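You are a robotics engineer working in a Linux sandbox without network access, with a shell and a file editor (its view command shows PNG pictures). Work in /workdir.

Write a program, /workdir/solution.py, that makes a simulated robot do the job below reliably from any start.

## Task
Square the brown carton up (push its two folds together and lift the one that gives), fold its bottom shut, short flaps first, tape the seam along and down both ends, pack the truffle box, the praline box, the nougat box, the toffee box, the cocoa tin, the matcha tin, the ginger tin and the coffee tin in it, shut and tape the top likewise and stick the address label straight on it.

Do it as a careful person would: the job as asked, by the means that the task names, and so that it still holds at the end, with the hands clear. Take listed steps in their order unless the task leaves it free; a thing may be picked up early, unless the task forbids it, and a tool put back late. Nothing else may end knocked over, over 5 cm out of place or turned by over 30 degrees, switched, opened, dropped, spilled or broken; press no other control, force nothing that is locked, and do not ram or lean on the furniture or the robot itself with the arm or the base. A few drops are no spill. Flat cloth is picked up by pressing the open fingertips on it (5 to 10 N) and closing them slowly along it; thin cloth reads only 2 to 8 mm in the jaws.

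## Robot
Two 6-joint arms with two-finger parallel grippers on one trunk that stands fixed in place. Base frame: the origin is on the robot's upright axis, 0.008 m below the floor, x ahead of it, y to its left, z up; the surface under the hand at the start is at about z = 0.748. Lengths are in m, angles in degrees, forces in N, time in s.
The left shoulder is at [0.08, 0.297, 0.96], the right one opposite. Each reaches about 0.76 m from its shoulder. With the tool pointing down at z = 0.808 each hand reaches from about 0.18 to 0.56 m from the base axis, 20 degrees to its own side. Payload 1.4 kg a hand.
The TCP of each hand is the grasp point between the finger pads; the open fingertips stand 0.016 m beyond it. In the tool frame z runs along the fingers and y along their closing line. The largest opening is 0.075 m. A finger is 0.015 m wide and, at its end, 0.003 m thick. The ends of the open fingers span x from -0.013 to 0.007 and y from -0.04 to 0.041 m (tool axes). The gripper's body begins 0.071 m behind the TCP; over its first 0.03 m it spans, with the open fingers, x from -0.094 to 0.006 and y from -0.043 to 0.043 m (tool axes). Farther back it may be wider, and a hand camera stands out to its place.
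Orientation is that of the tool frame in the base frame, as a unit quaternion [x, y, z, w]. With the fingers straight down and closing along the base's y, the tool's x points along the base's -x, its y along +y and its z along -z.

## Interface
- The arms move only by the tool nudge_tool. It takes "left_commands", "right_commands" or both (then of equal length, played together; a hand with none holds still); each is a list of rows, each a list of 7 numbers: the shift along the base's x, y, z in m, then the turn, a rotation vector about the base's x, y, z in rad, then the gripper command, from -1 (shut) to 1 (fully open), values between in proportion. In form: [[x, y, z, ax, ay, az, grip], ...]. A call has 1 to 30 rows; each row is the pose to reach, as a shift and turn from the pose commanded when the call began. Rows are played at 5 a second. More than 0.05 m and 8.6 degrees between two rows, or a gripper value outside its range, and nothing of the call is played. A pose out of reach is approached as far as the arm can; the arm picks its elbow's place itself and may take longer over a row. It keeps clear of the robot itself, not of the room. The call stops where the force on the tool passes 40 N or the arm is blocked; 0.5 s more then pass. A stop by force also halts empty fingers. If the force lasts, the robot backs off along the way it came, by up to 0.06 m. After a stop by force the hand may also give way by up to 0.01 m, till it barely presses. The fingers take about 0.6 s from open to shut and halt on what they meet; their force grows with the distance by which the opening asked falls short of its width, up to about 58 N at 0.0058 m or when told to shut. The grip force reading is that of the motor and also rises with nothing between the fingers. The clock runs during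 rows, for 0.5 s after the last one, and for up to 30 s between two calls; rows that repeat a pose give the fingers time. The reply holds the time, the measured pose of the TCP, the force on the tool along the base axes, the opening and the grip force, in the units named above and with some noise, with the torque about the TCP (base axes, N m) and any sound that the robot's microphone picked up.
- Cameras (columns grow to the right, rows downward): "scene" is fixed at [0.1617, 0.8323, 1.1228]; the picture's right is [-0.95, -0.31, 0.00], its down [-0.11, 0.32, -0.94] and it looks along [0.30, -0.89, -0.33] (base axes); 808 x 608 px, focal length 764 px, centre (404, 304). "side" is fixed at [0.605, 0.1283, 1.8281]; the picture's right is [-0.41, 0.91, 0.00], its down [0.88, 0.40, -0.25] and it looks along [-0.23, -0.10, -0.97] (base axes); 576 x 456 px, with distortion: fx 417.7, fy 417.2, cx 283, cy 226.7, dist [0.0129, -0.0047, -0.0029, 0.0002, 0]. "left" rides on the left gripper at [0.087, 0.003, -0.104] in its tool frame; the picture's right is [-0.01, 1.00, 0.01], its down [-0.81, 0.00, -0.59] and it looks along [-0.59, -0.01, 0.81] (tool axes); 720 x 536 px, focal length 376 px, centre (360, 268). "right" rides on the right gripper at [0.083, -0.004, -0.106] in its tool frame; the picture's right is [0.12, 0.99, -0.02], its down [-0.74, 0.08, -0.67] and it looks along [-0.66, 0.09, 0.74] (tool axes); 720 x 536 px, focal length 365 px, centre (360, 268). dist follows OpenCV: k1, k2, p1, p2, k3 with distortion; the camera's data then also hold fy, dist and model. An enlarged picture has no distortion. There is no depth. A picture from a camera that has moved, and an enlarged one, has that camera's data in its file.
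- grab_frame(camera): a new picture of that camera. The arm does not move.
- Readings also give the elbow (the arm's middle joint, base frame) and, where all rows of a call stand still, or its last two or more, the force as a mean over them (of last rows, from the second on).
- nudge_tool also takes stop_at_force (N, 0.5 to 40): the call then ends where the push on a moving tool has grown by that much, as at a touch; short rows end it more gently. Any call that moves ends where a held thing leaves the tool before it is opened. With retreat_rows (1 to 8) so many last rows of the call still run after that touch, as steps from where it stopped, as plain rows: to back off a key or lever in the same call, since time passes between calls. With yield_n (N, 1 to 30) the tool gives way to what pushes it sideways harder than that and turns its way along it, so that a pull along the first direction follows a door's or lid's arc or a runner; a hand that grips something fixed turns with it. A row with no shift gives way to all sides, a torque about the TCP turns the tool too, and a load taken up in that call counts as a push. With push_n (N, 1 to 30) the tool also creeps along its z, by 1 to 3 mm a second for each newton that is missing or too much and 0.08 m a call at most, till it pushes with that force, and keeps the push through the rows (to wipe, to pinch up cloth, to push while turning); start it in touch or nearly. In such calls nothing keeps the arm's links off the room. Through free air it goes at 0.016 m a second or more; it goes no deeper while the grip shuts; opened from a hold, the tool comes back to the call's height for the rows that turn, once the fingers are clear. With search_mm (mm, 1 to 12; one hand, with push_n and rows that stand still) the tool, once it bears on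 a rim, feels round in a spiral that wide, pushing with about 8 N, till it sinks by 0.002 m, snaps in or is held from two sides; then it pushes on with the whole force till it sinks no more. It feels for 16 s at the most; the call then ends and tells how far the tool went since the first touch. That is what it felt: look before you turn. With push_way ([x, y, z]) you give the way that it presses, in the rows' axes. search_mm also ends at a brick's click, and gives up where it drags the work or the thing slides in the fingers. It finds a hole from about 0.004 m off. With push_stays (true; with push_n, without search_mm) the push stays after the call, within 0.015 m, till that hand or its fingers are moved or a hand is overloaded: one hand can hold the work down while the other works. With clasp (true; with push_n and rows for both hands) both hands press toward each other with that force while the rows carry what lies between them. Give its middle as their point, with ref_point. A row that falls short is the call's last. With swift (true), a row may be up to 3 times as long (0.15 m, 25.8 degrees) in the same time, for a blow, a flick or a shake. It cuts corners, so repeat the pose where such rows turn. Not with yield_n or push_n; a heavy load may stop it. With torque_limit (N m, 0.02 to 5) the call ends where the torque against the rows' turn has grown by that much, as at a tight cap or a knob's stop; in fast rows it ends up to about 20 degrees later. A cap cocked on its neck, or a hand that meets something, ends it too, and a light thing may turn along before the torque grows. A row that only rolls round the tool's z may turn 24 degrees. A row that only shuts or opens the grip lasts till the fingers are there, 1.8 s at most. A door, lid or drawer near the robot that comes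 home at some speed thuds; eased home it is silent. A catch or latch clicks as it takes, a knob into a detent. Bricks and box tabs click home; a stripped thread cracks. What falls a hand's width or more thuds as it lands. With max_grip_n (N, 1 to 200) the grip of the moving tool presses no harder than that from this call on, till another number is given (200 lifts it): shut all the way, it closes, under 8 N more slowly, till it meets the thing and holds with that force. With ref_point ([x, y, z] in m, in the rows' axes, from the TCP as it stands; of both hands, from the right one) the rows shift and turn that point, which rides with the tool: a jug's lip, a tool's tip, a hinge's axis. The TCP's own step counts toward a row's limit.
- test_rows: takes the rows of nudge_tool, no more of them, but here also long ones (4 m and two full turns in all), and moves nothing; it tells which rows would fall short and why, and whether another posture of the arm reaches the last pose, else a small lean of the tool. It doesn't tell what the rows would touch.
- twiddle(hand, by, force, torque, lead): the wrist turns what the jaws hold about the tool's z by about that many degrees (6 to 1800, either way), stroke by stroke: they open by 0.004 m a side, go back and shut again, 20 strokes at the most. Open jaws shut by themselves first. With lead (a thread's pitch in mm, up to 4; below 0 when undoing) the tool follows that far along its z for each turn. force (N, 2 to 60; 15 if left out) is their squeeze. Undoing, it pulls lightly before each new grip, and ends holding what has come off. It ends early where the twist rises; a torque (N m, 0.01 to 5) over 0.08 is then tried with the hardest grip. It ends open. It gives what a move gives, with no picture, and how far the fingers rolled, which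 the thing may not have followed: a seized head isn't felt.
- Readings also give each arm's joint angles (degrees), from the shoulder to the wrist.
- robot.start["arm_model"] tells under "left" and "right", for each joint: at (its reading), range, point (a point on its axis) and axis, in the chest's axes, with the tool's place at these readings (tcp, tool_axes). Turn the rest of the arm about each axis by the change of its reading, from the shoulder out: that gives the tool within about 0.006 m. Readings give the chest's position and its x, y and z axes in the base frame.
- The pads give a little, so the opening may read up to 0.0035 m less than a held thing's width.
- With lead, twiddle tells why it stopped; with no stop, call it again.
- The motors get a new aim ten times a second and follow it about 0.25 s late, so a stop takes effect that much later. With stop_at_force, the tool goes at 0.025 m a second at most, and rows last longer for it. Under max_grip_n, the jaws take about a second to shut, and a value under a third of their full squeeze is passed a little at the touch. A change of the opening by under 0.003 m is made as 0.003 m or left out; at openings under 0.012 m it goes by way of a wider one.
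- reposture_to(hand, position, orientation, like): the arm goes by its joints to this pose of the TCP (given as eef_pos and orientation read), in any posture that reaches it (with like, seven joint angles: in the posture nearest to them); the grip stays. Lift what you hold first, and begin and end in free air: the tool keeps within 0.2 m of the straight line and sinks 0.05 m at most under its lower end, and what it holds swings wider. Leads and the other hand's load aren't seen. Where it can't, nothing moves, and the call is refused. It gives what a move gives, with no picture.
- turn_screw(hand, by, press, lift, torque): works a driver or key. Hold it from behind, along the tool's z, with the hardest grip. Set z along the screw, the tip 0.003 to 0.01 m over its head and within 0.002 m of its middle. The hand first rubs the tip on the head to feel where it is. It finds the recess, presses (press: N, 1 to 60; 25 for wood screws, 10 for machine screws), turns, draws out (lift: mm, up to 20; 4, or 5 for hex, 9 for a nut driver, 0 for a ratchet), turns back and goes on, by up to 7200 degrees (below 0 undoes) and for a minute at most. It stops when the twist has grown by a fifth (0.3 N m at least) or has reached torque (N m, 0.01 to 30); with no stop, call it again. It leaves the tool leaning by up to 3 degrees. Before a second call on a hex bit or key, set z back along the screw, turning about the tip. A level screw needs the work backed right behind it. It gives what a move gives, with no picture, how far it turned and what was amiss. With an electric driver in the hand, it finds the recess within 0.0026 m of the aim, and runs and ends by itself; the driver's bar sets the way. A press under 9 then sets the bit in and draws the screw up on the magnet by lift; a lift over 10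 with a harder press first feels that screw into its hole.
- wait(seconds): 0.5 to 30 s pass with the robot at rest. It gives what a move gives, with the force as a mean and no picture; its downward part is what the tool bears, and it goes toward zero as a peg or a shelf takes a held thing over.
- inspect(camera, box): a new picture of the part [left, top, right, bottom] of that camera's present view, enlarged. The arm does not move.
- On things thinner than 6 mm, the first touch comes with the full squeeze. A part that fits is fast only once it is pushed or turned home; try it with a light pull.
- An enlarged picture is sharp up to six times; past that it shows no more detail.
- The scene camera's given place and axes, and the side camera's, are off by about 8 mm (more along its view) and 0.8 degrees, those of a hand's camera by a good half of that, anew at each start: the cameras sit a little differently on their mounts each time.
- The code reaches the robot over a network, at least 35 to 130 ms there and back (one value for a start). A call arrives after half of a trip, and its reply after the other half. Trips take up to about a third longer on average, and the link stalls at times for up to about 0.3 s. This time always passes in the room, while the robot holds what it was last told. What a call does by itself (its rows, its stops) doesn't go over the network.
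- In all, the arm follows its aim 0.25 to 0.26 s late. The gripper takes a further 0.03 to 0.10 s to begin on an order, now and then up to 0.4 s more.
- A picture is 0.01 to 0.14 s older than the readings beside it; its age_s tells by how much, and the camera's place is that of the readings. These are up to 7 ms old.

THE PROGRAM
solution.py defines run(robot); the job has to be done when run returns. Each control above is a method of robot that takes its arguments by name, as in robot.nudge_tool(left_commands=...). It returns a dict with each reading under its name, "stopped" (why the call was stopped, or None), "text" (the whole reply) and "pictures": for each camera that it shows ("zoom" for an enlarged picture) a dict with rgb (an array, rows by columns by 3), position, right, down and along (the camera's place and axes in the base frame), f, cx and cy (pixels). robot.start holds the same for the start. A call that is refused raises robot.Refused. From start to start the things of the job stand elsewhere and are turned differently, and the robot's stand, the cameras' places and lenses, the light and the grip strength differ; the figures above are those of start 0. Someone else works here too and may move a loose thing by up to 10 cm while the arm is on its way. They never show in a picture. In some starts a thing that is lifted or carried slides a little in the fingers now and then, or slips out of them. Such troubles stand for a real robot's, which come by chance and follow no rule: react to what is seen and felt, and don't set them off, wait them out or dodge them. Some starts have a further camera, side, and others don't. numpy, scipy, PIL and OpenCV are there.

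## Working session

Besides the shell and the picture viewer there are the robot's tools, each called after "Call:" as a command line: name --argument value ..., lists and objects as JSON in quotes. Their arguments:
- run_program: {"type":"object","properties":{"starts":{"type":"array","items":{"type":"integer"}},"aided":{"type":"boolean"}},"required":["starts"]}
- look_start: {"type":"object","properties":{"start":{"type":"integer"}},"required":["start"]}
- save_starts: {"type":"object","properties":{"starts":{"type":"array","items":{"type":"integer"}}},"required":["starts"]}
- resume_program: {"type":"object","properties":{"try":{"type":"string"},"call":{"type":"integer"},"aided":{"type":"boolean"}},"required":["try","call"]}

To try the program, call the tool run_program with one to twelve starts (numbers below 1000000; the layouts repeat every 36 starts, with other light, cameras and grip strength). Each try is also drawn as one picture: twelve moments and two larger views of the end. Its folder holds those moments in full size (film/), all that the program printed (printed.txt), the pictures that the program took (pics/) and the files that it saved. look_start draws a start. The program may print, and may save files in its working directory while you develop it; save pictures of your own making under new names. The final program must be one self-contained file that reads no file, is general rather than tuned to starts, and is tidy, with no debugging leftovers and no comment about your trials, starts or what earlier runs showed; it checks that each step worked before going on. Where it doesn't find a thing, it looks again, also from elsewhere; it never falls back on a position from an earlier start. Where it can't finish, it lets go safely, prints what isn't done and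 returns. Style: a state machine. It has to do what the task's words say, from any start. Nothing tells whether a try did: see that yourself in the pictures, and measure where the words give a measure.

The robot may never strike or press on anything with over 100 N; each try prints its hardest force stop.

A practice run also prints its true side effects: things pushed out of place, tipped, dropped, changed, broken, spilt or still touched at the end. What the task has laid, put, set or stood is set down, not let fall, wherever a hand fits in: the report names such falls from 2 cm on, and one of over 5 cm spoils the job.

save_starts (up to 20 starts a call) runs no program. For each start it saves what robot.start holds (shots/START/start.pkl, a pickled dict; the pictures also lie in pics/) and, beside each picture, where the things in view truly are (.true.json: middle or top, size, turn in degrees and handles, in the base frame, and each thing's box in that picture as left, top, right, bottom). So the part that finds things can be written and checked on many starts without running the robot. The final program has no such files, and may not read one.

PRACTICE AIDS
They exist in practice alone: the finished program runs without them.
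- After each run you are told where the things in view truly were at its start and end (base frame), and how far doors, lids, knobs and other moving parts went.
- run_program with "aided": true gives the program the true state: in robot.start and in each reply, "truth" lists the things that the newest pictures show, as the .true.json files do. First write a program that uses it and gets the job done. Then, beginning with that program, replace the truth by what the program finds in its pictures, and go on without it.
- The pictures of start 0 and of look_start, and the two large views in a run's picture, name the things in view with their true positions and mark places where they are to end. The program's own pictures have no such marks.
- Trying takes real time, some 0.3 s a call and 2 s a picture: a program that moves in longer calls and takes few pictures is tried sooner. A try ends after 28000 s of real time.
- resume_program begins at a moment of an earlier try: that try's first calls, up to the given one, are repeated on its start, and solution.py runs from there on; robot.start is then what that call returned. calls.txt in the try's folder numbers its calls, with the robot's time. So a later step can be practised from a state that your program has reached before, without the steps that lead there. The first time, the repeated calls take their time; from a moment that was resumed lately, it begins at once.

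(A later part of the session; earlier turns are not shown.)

View /tmp/g.png

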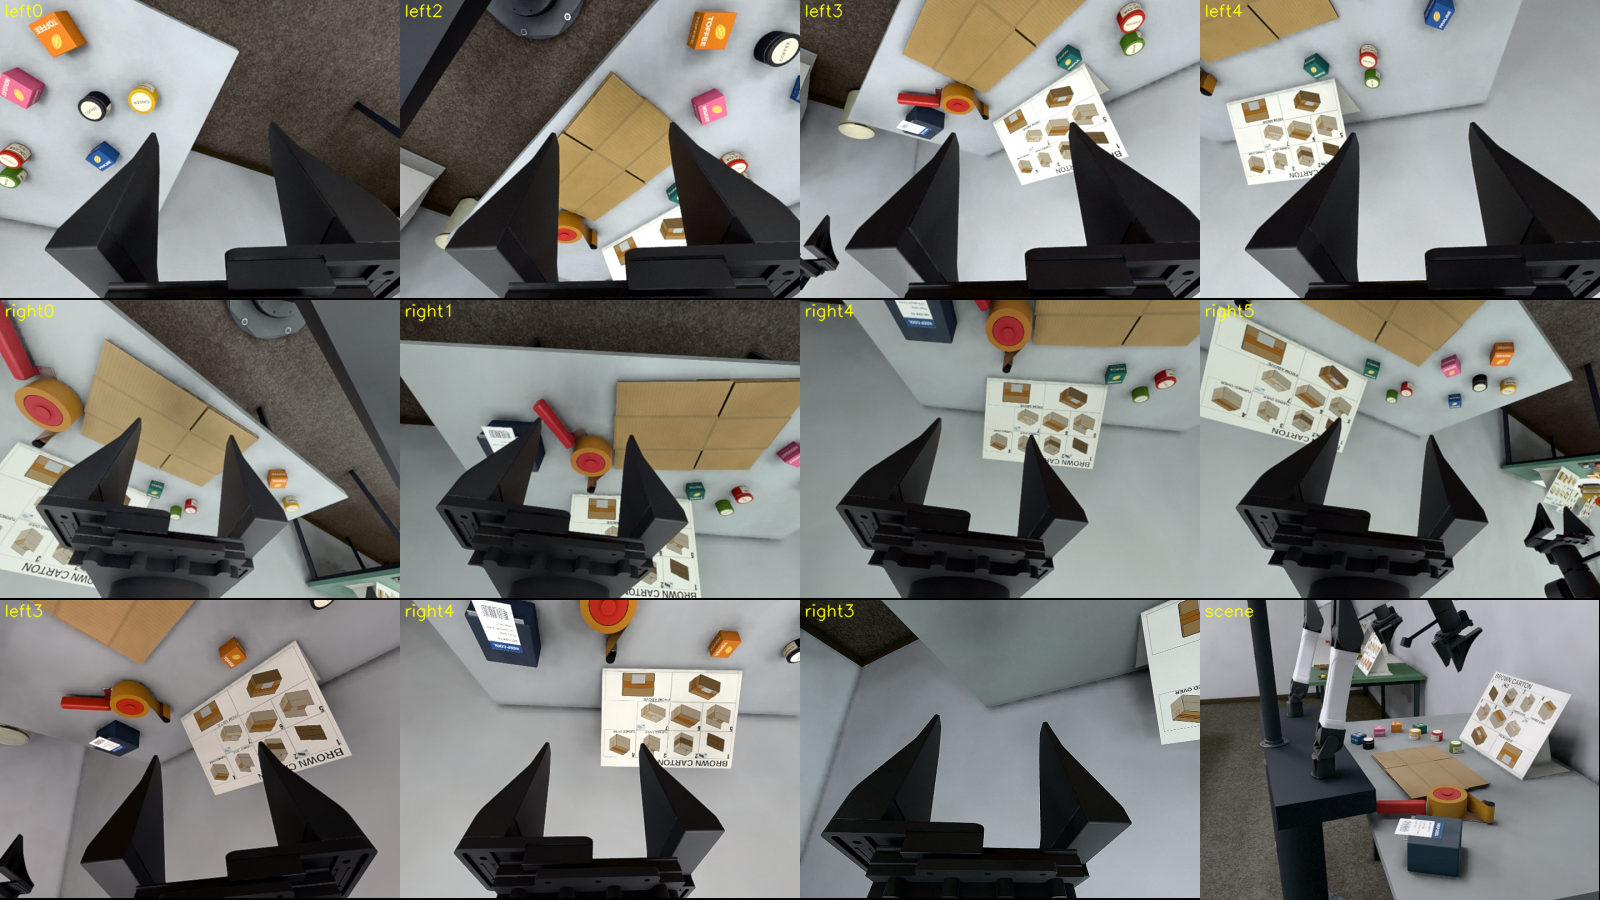

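```bash
cd /workdir; ls; wc -l src/* dev/*.py
```

```text
dev
pics
runs
shots
solution.py
src
start0
   294 src/1_core.py
   233 src/2_rig.py
   277 src/3_see.py
    50 src/4_things.py
    67 dev/box.py
   291 dev/core.py
    10 dev/crop.py
    30 dev/e1.py
    23 dev/e10.py
    20 dev/e11.py
    12 dev/e12.py
    11 dev/e13.py
    12 dev/e14.py
    10 dev/e15.py
    30 dev/e16.py
    19 dev/e17.py
    24 dev/e18.py
    14 dev/e19.py
    25 dev/e2.py
    16 dev/e20.py
    27 dev/e21.py
     8 dev/e22.py
    18 dev/e23.py
    31 dev/e24.py
    27 dev/e25.py
    21 dev/e3.py
    23 dev/e4.py
    19 dev/e5.py
    30 dev/e6.py
    18 dev/e7.py
    26 dev/e8.py
    21 dev/e9.py
   230 dev/fold.py
    13 dev/grid.py
    42 dev/gun.py
    12 dev/hull.py
    25 dev/lay.py
   228 dev/rig.py
   205 dev/see.py
    27 dev/t1.py
    35 dev/t2.py
    70 dev/t3.py
    19 dev/t4.py
    25 dev/t5.py
    27 dev/t6.py
    23 dev/t7.py
    17 dev/t8.py
    32 dev/u.py
   113 dev/xlib.py
  2880 total
```

```bash
cd /workdir; cat src/1_core.py src/2_rig.py
```

```text
import math
from functools import cached_property
from itertools import product

import numpy as np
import cv2
from scipy.spatial.transform import Rotation

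X, Y, Z = np.eye(3)


# ---------------------------------------------------------------- geometry

def vec(*a):
    return np.array(a, float)


def norm(v):
    return float(np.linalg.norm(v))


def unit(v):
    return np.asarray(v, float) / norm(v)


def sin(deg):
    return math.sin(math.radians(deg))


def cos(deg):
    return math.cos(math.radians(deg))


def heading(deg):
    return vec(cos(deg), sin(deg), 0)


def bearing(v):
    return math.degrees(math.atan2(v[1], v[0]))


def wrap(deg, period=360):
    return (deg + period / 2) % period - period / 2


def expm(w):
    return cv2.Rodrigues(np.asarray(w, float))[0]


def rot(axis, deg):
    return expm(unit(axis) * math.radians(deg))


def rotvec(R):
    return Rotation.from_matrix(R).as_rotvec()


def angle(A, B):
    return math.degrees(norm(rotvec(A @ B.T)))


def frame(z, x):
    """Tool axes with the fingers along z and the camera's side toward x."""
    z = unit(z)
    x = unit(x - z * np.dot(x, z))
    return np.column_stack([x, np.cross(z, x), z])


class Pose:
    """A place and three axes. `a @ b` chains two poses or carries points (rows) out of frame a."""

    def __init__(self, p=(0, 0, 0), R=np.eye(3)):
        self.p, self.R = np.array(p, float), np.array(R, float)

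    def __matmul__(self, other):
        if isinstance(other, Pose):
            return Pose(self.p + self.R @ other.p, self.R @ other.R)
        return np.asarray(other, float) @ self.R.T + self.p

    def __add__(self, shift):
        return Pose(self.p + shift, self.R)

    def inv(self):
        return Pose(-self.R.T @ self.p, self.R.T)

    def toward(self, other, s):
        return Pose(self.p + (other.p - self.p) * s, expm(rotvec(other.R @ self.R.T) * s) @ self.R)

    def back(self, d):
        """The tool drawn back along its fingers."""
        return self + -d * self.R[:, 2]


def twist(x):
    return Pose(x[:3], expm(x[3:]))


def flat(p, yaw):
    return Pose(p, rot(Z, yaw))


# ---------------------------------------------------------------- kinematics

TIP = vec(-.003, 0, .016)
STIFFNESS = vec(80, 80, 80, 10, 10, 10)


def tip_at(point, R, tip=TIP):
    return Pose(point - R @ tip, R)


def hand_balls(opening):
    """Balls (x, y, z, radius) that fill the gripper, in tool axes."""
    balls = []
    for z, xs, out, r in ((.011, (-.008, .002), .002, .005), (0, (-.009, .001), .003, .007),
                          (-.018, (-.022, -.002), .005, .010), (-.038, (-.048, -.026, -.005), .008, .013),
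                          (-.058, (-.082, -.055, -.03, -.007), .011, .014)):
        balls += [(x, s * (opening / 2 + out), z, r) for x in xs for s in (1, -1)]
    balls += [(x, y, -.086, .023) for x in (-.075, -.044, -.013) for y in (-.024, .024)]
    balls += [(-.044, 0, -.125, .04), (-.044, 0, -.166, .042), (.095, 0, -.118, .019)]
    balls += [(x, 0, -.125, .009) for x in (.01, .03, .05, .07)]
    return np.array(balls)


class Chain:
    """One arm: base yaw, three pitch joints, wrist yaw and roll."""
    USED = [0, 1, 3, 4, 5, 6]
    LEVEL = np.radians([0, 0, 90, 0, 90, 0])

    def __init__(self, model, chest):
        used = self.USED
        self.limits = np.radians(model['range'])[used]
        self.zero = np.radians(model['at'])[used]
        self.points = chest @ np.array(model['point'])[used]
        self.axes = np.array([unit(chest.R @ model['axis'][i]) for i in used])
        self.tool = chest @ Pose(model['tcp'], Rotation.from_matrix(np.array(model['tool_axes']).T).as_matrix())
        self.tool, self.points, self.axes = self.joints(self.LEVEL)
        self.zero = self.LEVEL
        base, shoulder, elbow, pitch, yaw, roll = self.points
        self.base, self.shoulder = base, shoulder
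        self.upper, self.fore, self.neck = norm(elbow - shoulder), norm(pitch - elbow), yaw[0] - pitch[0]
        self.bend = math.atan2(pitch[2] - elbow[2], pitch[0] - elbow[0])
        centre = vec(yaw[0], roll[1], roll[2])
        self.wrist = self.tool.inv() @ centre
        self.sign = np.sign([self.axes[0, 2], 1, 1, 1, self.axes[4, 2], self.axes[5, 0]])
        links = [(1, shoulder + (elbow - shoulder) * s, .048) for s in (0, .25, .5, .75, 1)]
        links += [(2, pitch - X * d, .04) for d in (0, .05, .1, .15, .2)]
        links += [(3, centre + Z * .055, .04), (3, (pitch + centre) / 2 + Z * .035, .036)]
        self.link, self.link_ball = [k[0] for k in links], np.array([[*k[1], k[2]] for k in links])

    def frames(self, Q):
        """Turn and shift of each link for rows of joint angles."""
        R, t, out = np.eye(3)[None], np.zeros((1, 3)), []
        for axis, point, a in zip(self.axes, self.points, (np.atleast_2d(Q) - self.zero).T):
            K = np.cross(np.eye(3), axis)
            step = np.eye(3) + np.sin(a)[:, None, None] * K + (1 - np.cos(a))[:, None, None] * (K @ K)
            t = t + (R @ (point - step @ point)[..., None])[..., 0]
            R = R @ step
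            out.append((R, t))
        return out

    def joints(self, q):
        links = [Pose(t[0], R[0]) for R, t in self.frames(q)]
        return (links[-1] @ self.tool, np.array([k @ p for k, p in zip(links, self.points)]),
                np.array([k.R @ a for k, a in zip(links, self.axes)]))

    def pose(self, q):
        R, t = self.frames(q)[-1]
        return Pose(t[0], R[0]) @ self.tool

    def balls(self, Q, hand):
        """Centres (rows, balls, 3) and radii of the arm's balls, then of the given ones of the hand."""
        links = self.frames(Q)
        arm = np.stack([links[i][0] @ b[:3] + links[i][1] for i, b in zip(self.link, self.link_ball)], 1)
        R, t = links[-1]
        tool = (self.tool @ hand[:, :3]) @ R.transpose(0, 2, 1) + t[:, None]
        return np.concatenate([arm, tool], 1), np.r_[self.link_ball[:, 3], hand[:, 3]]

    def solve_all(self, P, R):
        """Joint angles for rows of tool places and axes, and their margins in degrees (below 0: out of reach)."""
        w = P + R @ self.wrist - self.base
        turn = np.arctan2(w[:, 1], w[:, 0])
        c, s = np.cos(turn), np.sin(turn)
        yaw = np.arcsin(np.clip(c * R[:, 1, 2] - s * R[:, 0, 2], -1, 1))
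        pitch = (np.arctan2(-R[:, 2, 2], c * R[:, 0, 2] + s * R[:, 1, 2]) + np.pi / 2) % (2 * np.pi) - np.pi / 2
        roll = np.arctan2(c * R[:, 1, 0] - s * R[:, 0, 0], c * R[:, 1, 1] - s * R[:, 0, 1])
        a = np.hypot(w[:, 0], w[:, 1]) - (self.shoulder[0] - self.base[0]) - self.neck * np.cos(pitch)
        b = w[:, 2] - (self.shoulder[2] - self.base[2]) + self.neck * np.sin(pitch)
        d = np.hypot(a, b)
        elbow = np.arccos(np.clip((d * d - self.upper ** 2 - self.fore ** 2) / (2 * self.upper * self.fore), -1, 1))
        lift = np.arctan2(a, b) - np.arctan2(self.fore * np.sin(elbow), self.upper + self.fore * np.cos(elbow))
        elbow += self.bend - np.pi / 2
        Q = self.LEVEL + self.sign * np.column_stack([turn, lift, elbow, pitch - lift - elbow, yaw, roll])
        margin = np.degrees(np.minimum(Q - self.limits[:, 0], self.limits[:, 1] - Q).min(1))
        return Q, np.minimum(margin, (self.upper + self.fore - d) * 1000)

    def solve(self, pose):
        Q, margin = self.solve_all(pose.p[None], pose.R[None])
        return Q[0], margin[0]

    def strain(self, q, forces):
        """How far the soft joints give while the arm exerts (force, point) pairs."""
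        _, points, axes = self.joints(q)
        return sum(np.sum(axes * np.cross(at - points, force), 1) for force, at in forces) / STIFFNESS


# ---------------------------------------------------------------- room and paths

class Block:
    """An obstacle: a box with a pose and half sizes."""

    def __init__(self, pose, half):
        self.pose, self.half = pose, np.array(half, float)

    def distance(self, points):
        d = np.abs((points - self.pose.p) @ self.pose.R) - self.half
        return np.sqrt((np.maximum(d, 0) ** 2).sum(-1)) + np.minimum(d.max(-1), 0)


ROBOT = [Block(Pose(middle), half) for middle, half in (
    ((.02, 0, .62), (.135, .49, .275)), ((.06, .3, .94), (.055, .06, .05)), ((.06, -.3, .94), (.055, .06, .05)),
    ((-.03, 0, 1.2), (.035, .04, .5)), ((-.03, 0, 1.56), (.12, .12, .1)))]


def gap_between(a, b):
    """Least gap between two sets of balls, row by row."""
    d = np.linalg.norm(a[0][:, :, None] - b[0][:, None], axis=-1) - a[1][:, None] - b[1]
    return d.min((1, 2))


class Space:
    """The room as one arm has it, with its hand's balls and the other arm's."""

    def __init__(self, chain, hand, blocks, other=None):
        self.chain, self.hand, self.blocks, self.other = chain, hand, ROBOT + list(blocks), other
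        self.slack = np.r_[np.full(len(chain.link), .008), np.clip(np.linalg.norm(hand[:, :3], axis=1) * .05, 0, .008)]

    def gaps(self, Q):
        centres, radii = self.chain.balls(Q, self.hand)
        centres, radii = centres[:, 2:], (radii + self.slack)[2:]
        gap = np.min([(b.distance(centres[:, 1:]) - radii[1:]).min(1) for b in self.blocks], 0)
        own = len(self.chain.link) - 2
        gap = np.minimum(gap, .02 + gap_between((centres[:, :3], radii[:3]), (centres[:, own:], radii[own:])))
        if self.other is not None:
            gap = np.minimum(gap, gap_between((centres, radii), self.other) - .01)
        return gap

    def route(self, q0, q1, margin=.02):
        """Joint way points from q0 to q1. Near its two ends the way may be as tight as they are."""
        ends = np.array([q0, q1])
        tight = np.minimum(self.gaps(ends) - .001, margin)

        def free(a, b):
            Q = np.linspace(a, b, int(np.abs(b - a).max() / .025) + 2)
            away = np.abs(Q[:, None] - ends).max(2)
            return (self.gaps(Q) >= np.minimum((tight + np.maximum(away - .03, 0) * .03).min(1), margin)).all()

        if free(q0, q1):
            return [q0, q1]
        rng = np.random.default_rng(0)
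        low = np.maximum(self.chain.limits[:, 0] + .1, ends.min(0) - .8)
        high = np.minimum(self.chain.limits[:, 1] - .1, ends.max(0) + .8)
        low[2] = max(low[2], .5)
        trees = [[(q0, None)], [(q1, None)]]
        for i in range(3000):
            tree, other = trees[i % 2], trees[1 - i % 2]
            aim = rng.uniform(low, high)
            near = min(tree, key=lambda node: norm(node[0] - aim))
            new = near[0] + (aim - near[0]) * min(1, rng.uniform(.15, .7) / norm(aim - near[0]))
            if not free(near[0], new):
                continue
            tree.append((new, near))
            meet = min(other, key=lambda node: norm(node[0] - new))
            if free(new, meet[0]):
                halves = [[], []]
                for half, node in ((halves[i % 2], tree[-1]), (halves[1 - i % 2], meet)):
                    while node:
                        half.append(node[0])
                        node = node[1]
                return shortened(halves[0][::-1] + halves[1], free, rng)
        return None


def shortened(way, free, rng):
    for _ in range(60):
        if len(way) < 3:
            break
        i, j = sorted(rng.choice(len(way) - 1, 2, replace=False))
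        a, b = (way[k] + (way[k + 1] - way[k]) * rng.uniform() for k in (i, j))
        if free(way[i], way[j + 1]):
            way = way[:i + 1] + way[j + 1:]
        elif free(a, b):
            way = way[:i + 1] + [a, b] + way[j + 1:]
    return way


# ---------------------------------------------------------------- moving the arms

class Trouble(Exception):
    """A step did not work."""


class Aim:
    """A way point: tool pose, the force to exert at a tool point there, and the jaws' opening (None: as before)."""

    def __init__(self, pose, force=(0, 0, 0), opening=None, at=TIP):
        self.pose, self.force, self.opening, self.at = pose, np.array(force, float), opening, at

    def toward(self, other, s):
        pose = self.pose.toward(other.pose, s)
        start, end = self.pose @ other.at, other.pose @ other.at
        return Aim(tip_at(start + (end - start) * s, pose.R, other.at), self.force + (other.force - self.force) * s,
                   other.opening, other.at)


class Arm:
    FULL = .075
    MOST = np.radians([5, 5, 5, 14, 14, 8])

    def __init__(self, name, model, reading):
        self.name, self.model, self.chest = name, model, Pose(reading['chest position'])
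        self.chain = self.nominal = Chain(model, self.chest)
        self.errors = np.zeros(15)
        self.load, self.weight = np.zeros((0, 4)), (0, TIP)
        self.read(reading)
        self.opening = self.width
        self.restart()

    def calibrate(self, errors):
        """Take these errors into account: six joint offsets, the base's shift, the camera's shift and turn."""
        q = self.solve(self.aim.pose)[0] + errors[:6] - self.errors[:6]
        self.errors, self.chain = errors, Chain(self.model, self.chest + errors[6:9])
        self.aim = Aim(self.chain.pose(q), self.aim.force, None, self.aim.at)

    def camera(self, read_q, mount, errors=None):
        """Where the hand's camera truly is at these joint readings."""
        errors = self.errors if errors is None else errors
        return self.nominal.pose(read_q + errors[:6]) @ mount @ twist(errors[9:]) + errors[6:9]

    def read(self, reading):
        key = self.name + '_'
        self.read_pose = Pose(reading[key + 'eef_pos'], Rotation.from_quat(reading[key + 'orientation']).as_matrix())
        self.read_q = self.nominal.solve(self.read_pose)[0]
        self.force = np.array(reading.get(key + 'mean force', reading[key + 'ft_force']))
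        self.width, self.squeeze = reading[key + 'gripper_width'], reading[key + 'gripper_force']

    def restart(self):
        """After a stop the arm is told to stay where it is."""
        self.command, self.aim, self.bias = self.read_pose, Aim(self.pose), np.zeros(6)

    @property
    def q(self):
        return self.read_q + self.errors[:6]

    @property
    def pose(self):
        return self.chain.pose(self.q)

    def solve(self, pose):
        return self.chain.solve(pose)

    def reach(self, pose):
        return self.solve(pose)[1]

    def hand(self, opening=None):
        return np.vstack([hand_balls(self.width if opening is None else opening), self.load])

    def balls(self, q=None):
        return self.chain.balls(self.q if q is None else q, self.hand())

    def row(self, aim):
        """The command that brings the soft arm, with its offsets, to an aim."""
        q = self.solve(aim.pose)[0]
        strain = self.chain.strain(q, [(aim.force, aim.pose @ aim.at), (Z * self.weight[0], aim.pose @ self.weight[1])])
        return self.nominal.pose(np.clip(q + strain + self.bias - self.errors[:6], *(self.chain.limits + (.02, -.02)).T))

    def lag(self):
        """How far the tool's working point is from its aim."""
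        return self.aim.pose @ self.aim.at - self.pose @ self.aim.at

    def correct(self, gain=1):
        """Add to the joints' commands what they fell short by."""
        self.bias = np.clip(self.bias + gain * (self.solve(self.aim.pose)[0] - self.q), -self.MOST, self.MOST)


class Rig:
    """Both arms and the cameras."""

    def __init__(self, robot, model):
        self.robot = robot
        self.left, self.right = self.arms = [Arm(name, model[name], robot.start) for name in ('left', 'right')]

    def other(self, arm):
        return self.right if arm is self.left else self.left

    def call(self, name, **arguments):
        try:
            reply = getattr(self.robot, name)(**arguments)
        except self.robot.Refused as refusal:
            raise Trouble(f'{name} was refused: {refusal}')
        if 'left_eef_pos' in reply:
            for arm in self.arms:
                arm.read(reply)
        return reply

    def play(self, rows, **options):
        """Play rows of aims, equally many for each arm. Returns why it stopped early, or None."""
        lists = {}
        for arm, aims in rows.items():
            lists[arm], opening = [], arm.opening
            for aim in aims:
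                if arm.reach(aim.pose) < -1:
                    raise Trouble(f'the {arm.name} hand does not reach {np.round(aim.pose.p, 3)}')
                opening = opening if aim.opening is None else aim.opening
                lists[arm].append((arm.row(aim), opening, aim))
        steps = [{arm: (arm.command, arm.opening, arm.aim) for arm in lists}]
        for row in zip(*lists.values()):
            last, row = steps[-1], dict(zip(lists, row))
            n = max(int(max(norm(row[a][0].p - last[a][0].p) / .048, angle(row[a][0].R, last[a][0].R) / 8.3)) for a in row)
            steps += [{a: (last[a][0].toward(row[a][0], (i + 1) / (n + 1)), *row[a][1:]) for a in row} for i in range(n + 1)]
        for i in range(1, len(steps), 30):
            part = steps[i:i + 30]
            commands = {arm.name + '_commands': [
                [*map(float, step[arm][0].p - arm.command.p), *map(float, rotvec(step[arm][0].R @ arm.command.R.T)),
                 float(np.clip(2 * step[arm][1] / Arm.FULL - 1, -1, 1))] for step in part] for arm in lists}
            reply = self.call('nudge_tool', **commands, **options)
            stopped = reply['stopped'] or ('out of reach' if 'out of reach' in reply['text'] else None)
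            for arm in lists:
                arm.command, arm.opening, arm.aim = part[-1][arm]
                if stopped:
                    arm.restart()
            if stopped:
                return stopped
        return None

    def go(self, ways, speed=.1, spin=30, hold=0, **options):
        """Move along straight lines through way points (poses or aims), the arms in step."""
        ways = {arm: [w if isinstance(w, Aim) else Aim(w) for w in (way if isinstance(way, list) else [way])]
                for arm, way in ways.items()}
        rows, last = {arm: [] for arm in ways}, {arm: arm.aim for arm in ways}
        for i in range(max(map(len, ways.values()))):
            aims = {arm: way[min(i, len(way) - 1)] for arm, way in ways.items()}
            seconds = max(max(norm(a.pose @ a.at - last[arm].pose @ a.at) / speed, angle(a.pose.R, last[arm].pose.R) / spin,
                              norm(a.force - last[arm].force) / 15) for arm, a in aims.items())
            n = max(1, math.ceil(seconds * 5 - .2))
            for arm, aim in aims.items():
                rows[arm] += [last[arm].toward(aim, (j + 1) / n) for j in range(n)]
            last = aims
        return self.play({arm: row + row[-1:] * hold for arm, row in rows.items()}, **options)

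    def jaws(self, arm, opening, hold=2, **options):
        aim = arm.aim
        return self.play({arm: [Aim(aim.pose, aim.force, opening, aim.at)] * (1 + hold)}, **options)

    def settle(self, *arms, tolerance=.0015, tries=3):
        """Make up for friction and load until the tools are where they are aimed."""
        for _ in range(tries):
            late = [arm for arm in arms if norm(arm.lag()) > tolerance]
            if not late:
                return
            for arm in late:
                arm.correct()
            self.play({arm: [arm.aim] * 2 for arm in late})

    def creep(self, ways, speed=.06, **options):
        """Follow way points one call at a time, each made up for how far the soft arms fell short of the last."""
        for i in range(max(map(len, ways.values()))):
            for arm in ways:
                arm.correct(.9)
            stopped = self.go({arm: way[min(i, len(way) - 1)] for arm, way in ways.items()}, speed, hold=1, **options)
            if stopped:
                return stopped
        return None

    def space(self, arm, blocks, opening=None, other=True):
        opening = max(arm.width, opening or 0)
        return Space(arm.chain, arm.hand(opening), blocks, self.other(arm).balls() if other else None)

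    def travel(self, goals, blocks, opening=None, margin=.02, pace=1.):
        """Bring the hands to poses by a free way: together where that is clear, else one after the other."""
        ends = {}
        for arm, pose in goals.items():
            ends[arm], reach = arm.solve(pose)
            if reach < 0:
                raise Trouble(f'the {arm.name} hand does not reach {np.round(pose.p, 3)}')
        rows = None
        if len(goals) == 2:
            ways = {arm: self.space(arm, blocks, opening, False).route(arm.q, q, margin) for arm, q in ends.items()}
            if all(ways.values()):
                rows = {arm: joint_rows(arm.chain, way, pace) for arm, way in ways.items()}
                n = max(map(len, rows.values()))
                rows = {arm: np.array(r + r[-1:] * (n - len(r))) for arm, r in rows.items()}
                gaps = gap_between(*(arm.balls(r) for arm, r in rows.items()))
                if gaps.min() < min(.04, gaps[0] - .002, gaps[-1] - .002):
                    rows = None
        if rows:
            return self.follow(rows, opening)
        waiting = list(goals)
        while waiting:
            for arm in waiting:
                space = self.space(arm, blocks, opening)
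                way = space.route(arm.q, ends[arm], margin) if len(waiting) == 1 or space.gaps(ends[arm])[0] > -.01 else None
                if way:
                    break
            else:
                raise Trouble(f'no free way for the {arm.name} hand')
            self.follow({arm: joint_rows(arm.chain, way, pace)}, opening)
            waiting.remove(arm)

    def follow(self, rows, opening):
        for arm in rows:
            arm.bias = np.zeros(6)
        stopped = self.play({arm: [Aim(arm.chain.pose(q), opening=opening) for q in r] for arm, r in rows.items()})
        if stopped:
            raise Trouble(f'an arm was stopped on its way: {stopped}')


def joint_rows(chain, way, pace):
    """Rows along joint way points, with a short rest at each sharp corner."""
    rows = []
    for i, (a, b) in enumerate(zip(way, way[1:])):
        if i and np.dot(unit(b - a + 1e-9), unit(a - way[i - 1] + 1e-9)) < .7:
            rows.append(a)
        poses = [chain.pose(q) for q in np.linspace(a, b, 5)]
        length = sum(max(norm(u.p - v.p) / .04, angle(u.R, v.R) / 8) for u, v in zip(poses, poses[1:]))
        rows += list(np.linspace(a, b, int(max(length, np.abs(b - a).max() / .15) / pace) + 2)[1:])
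    return rows
```

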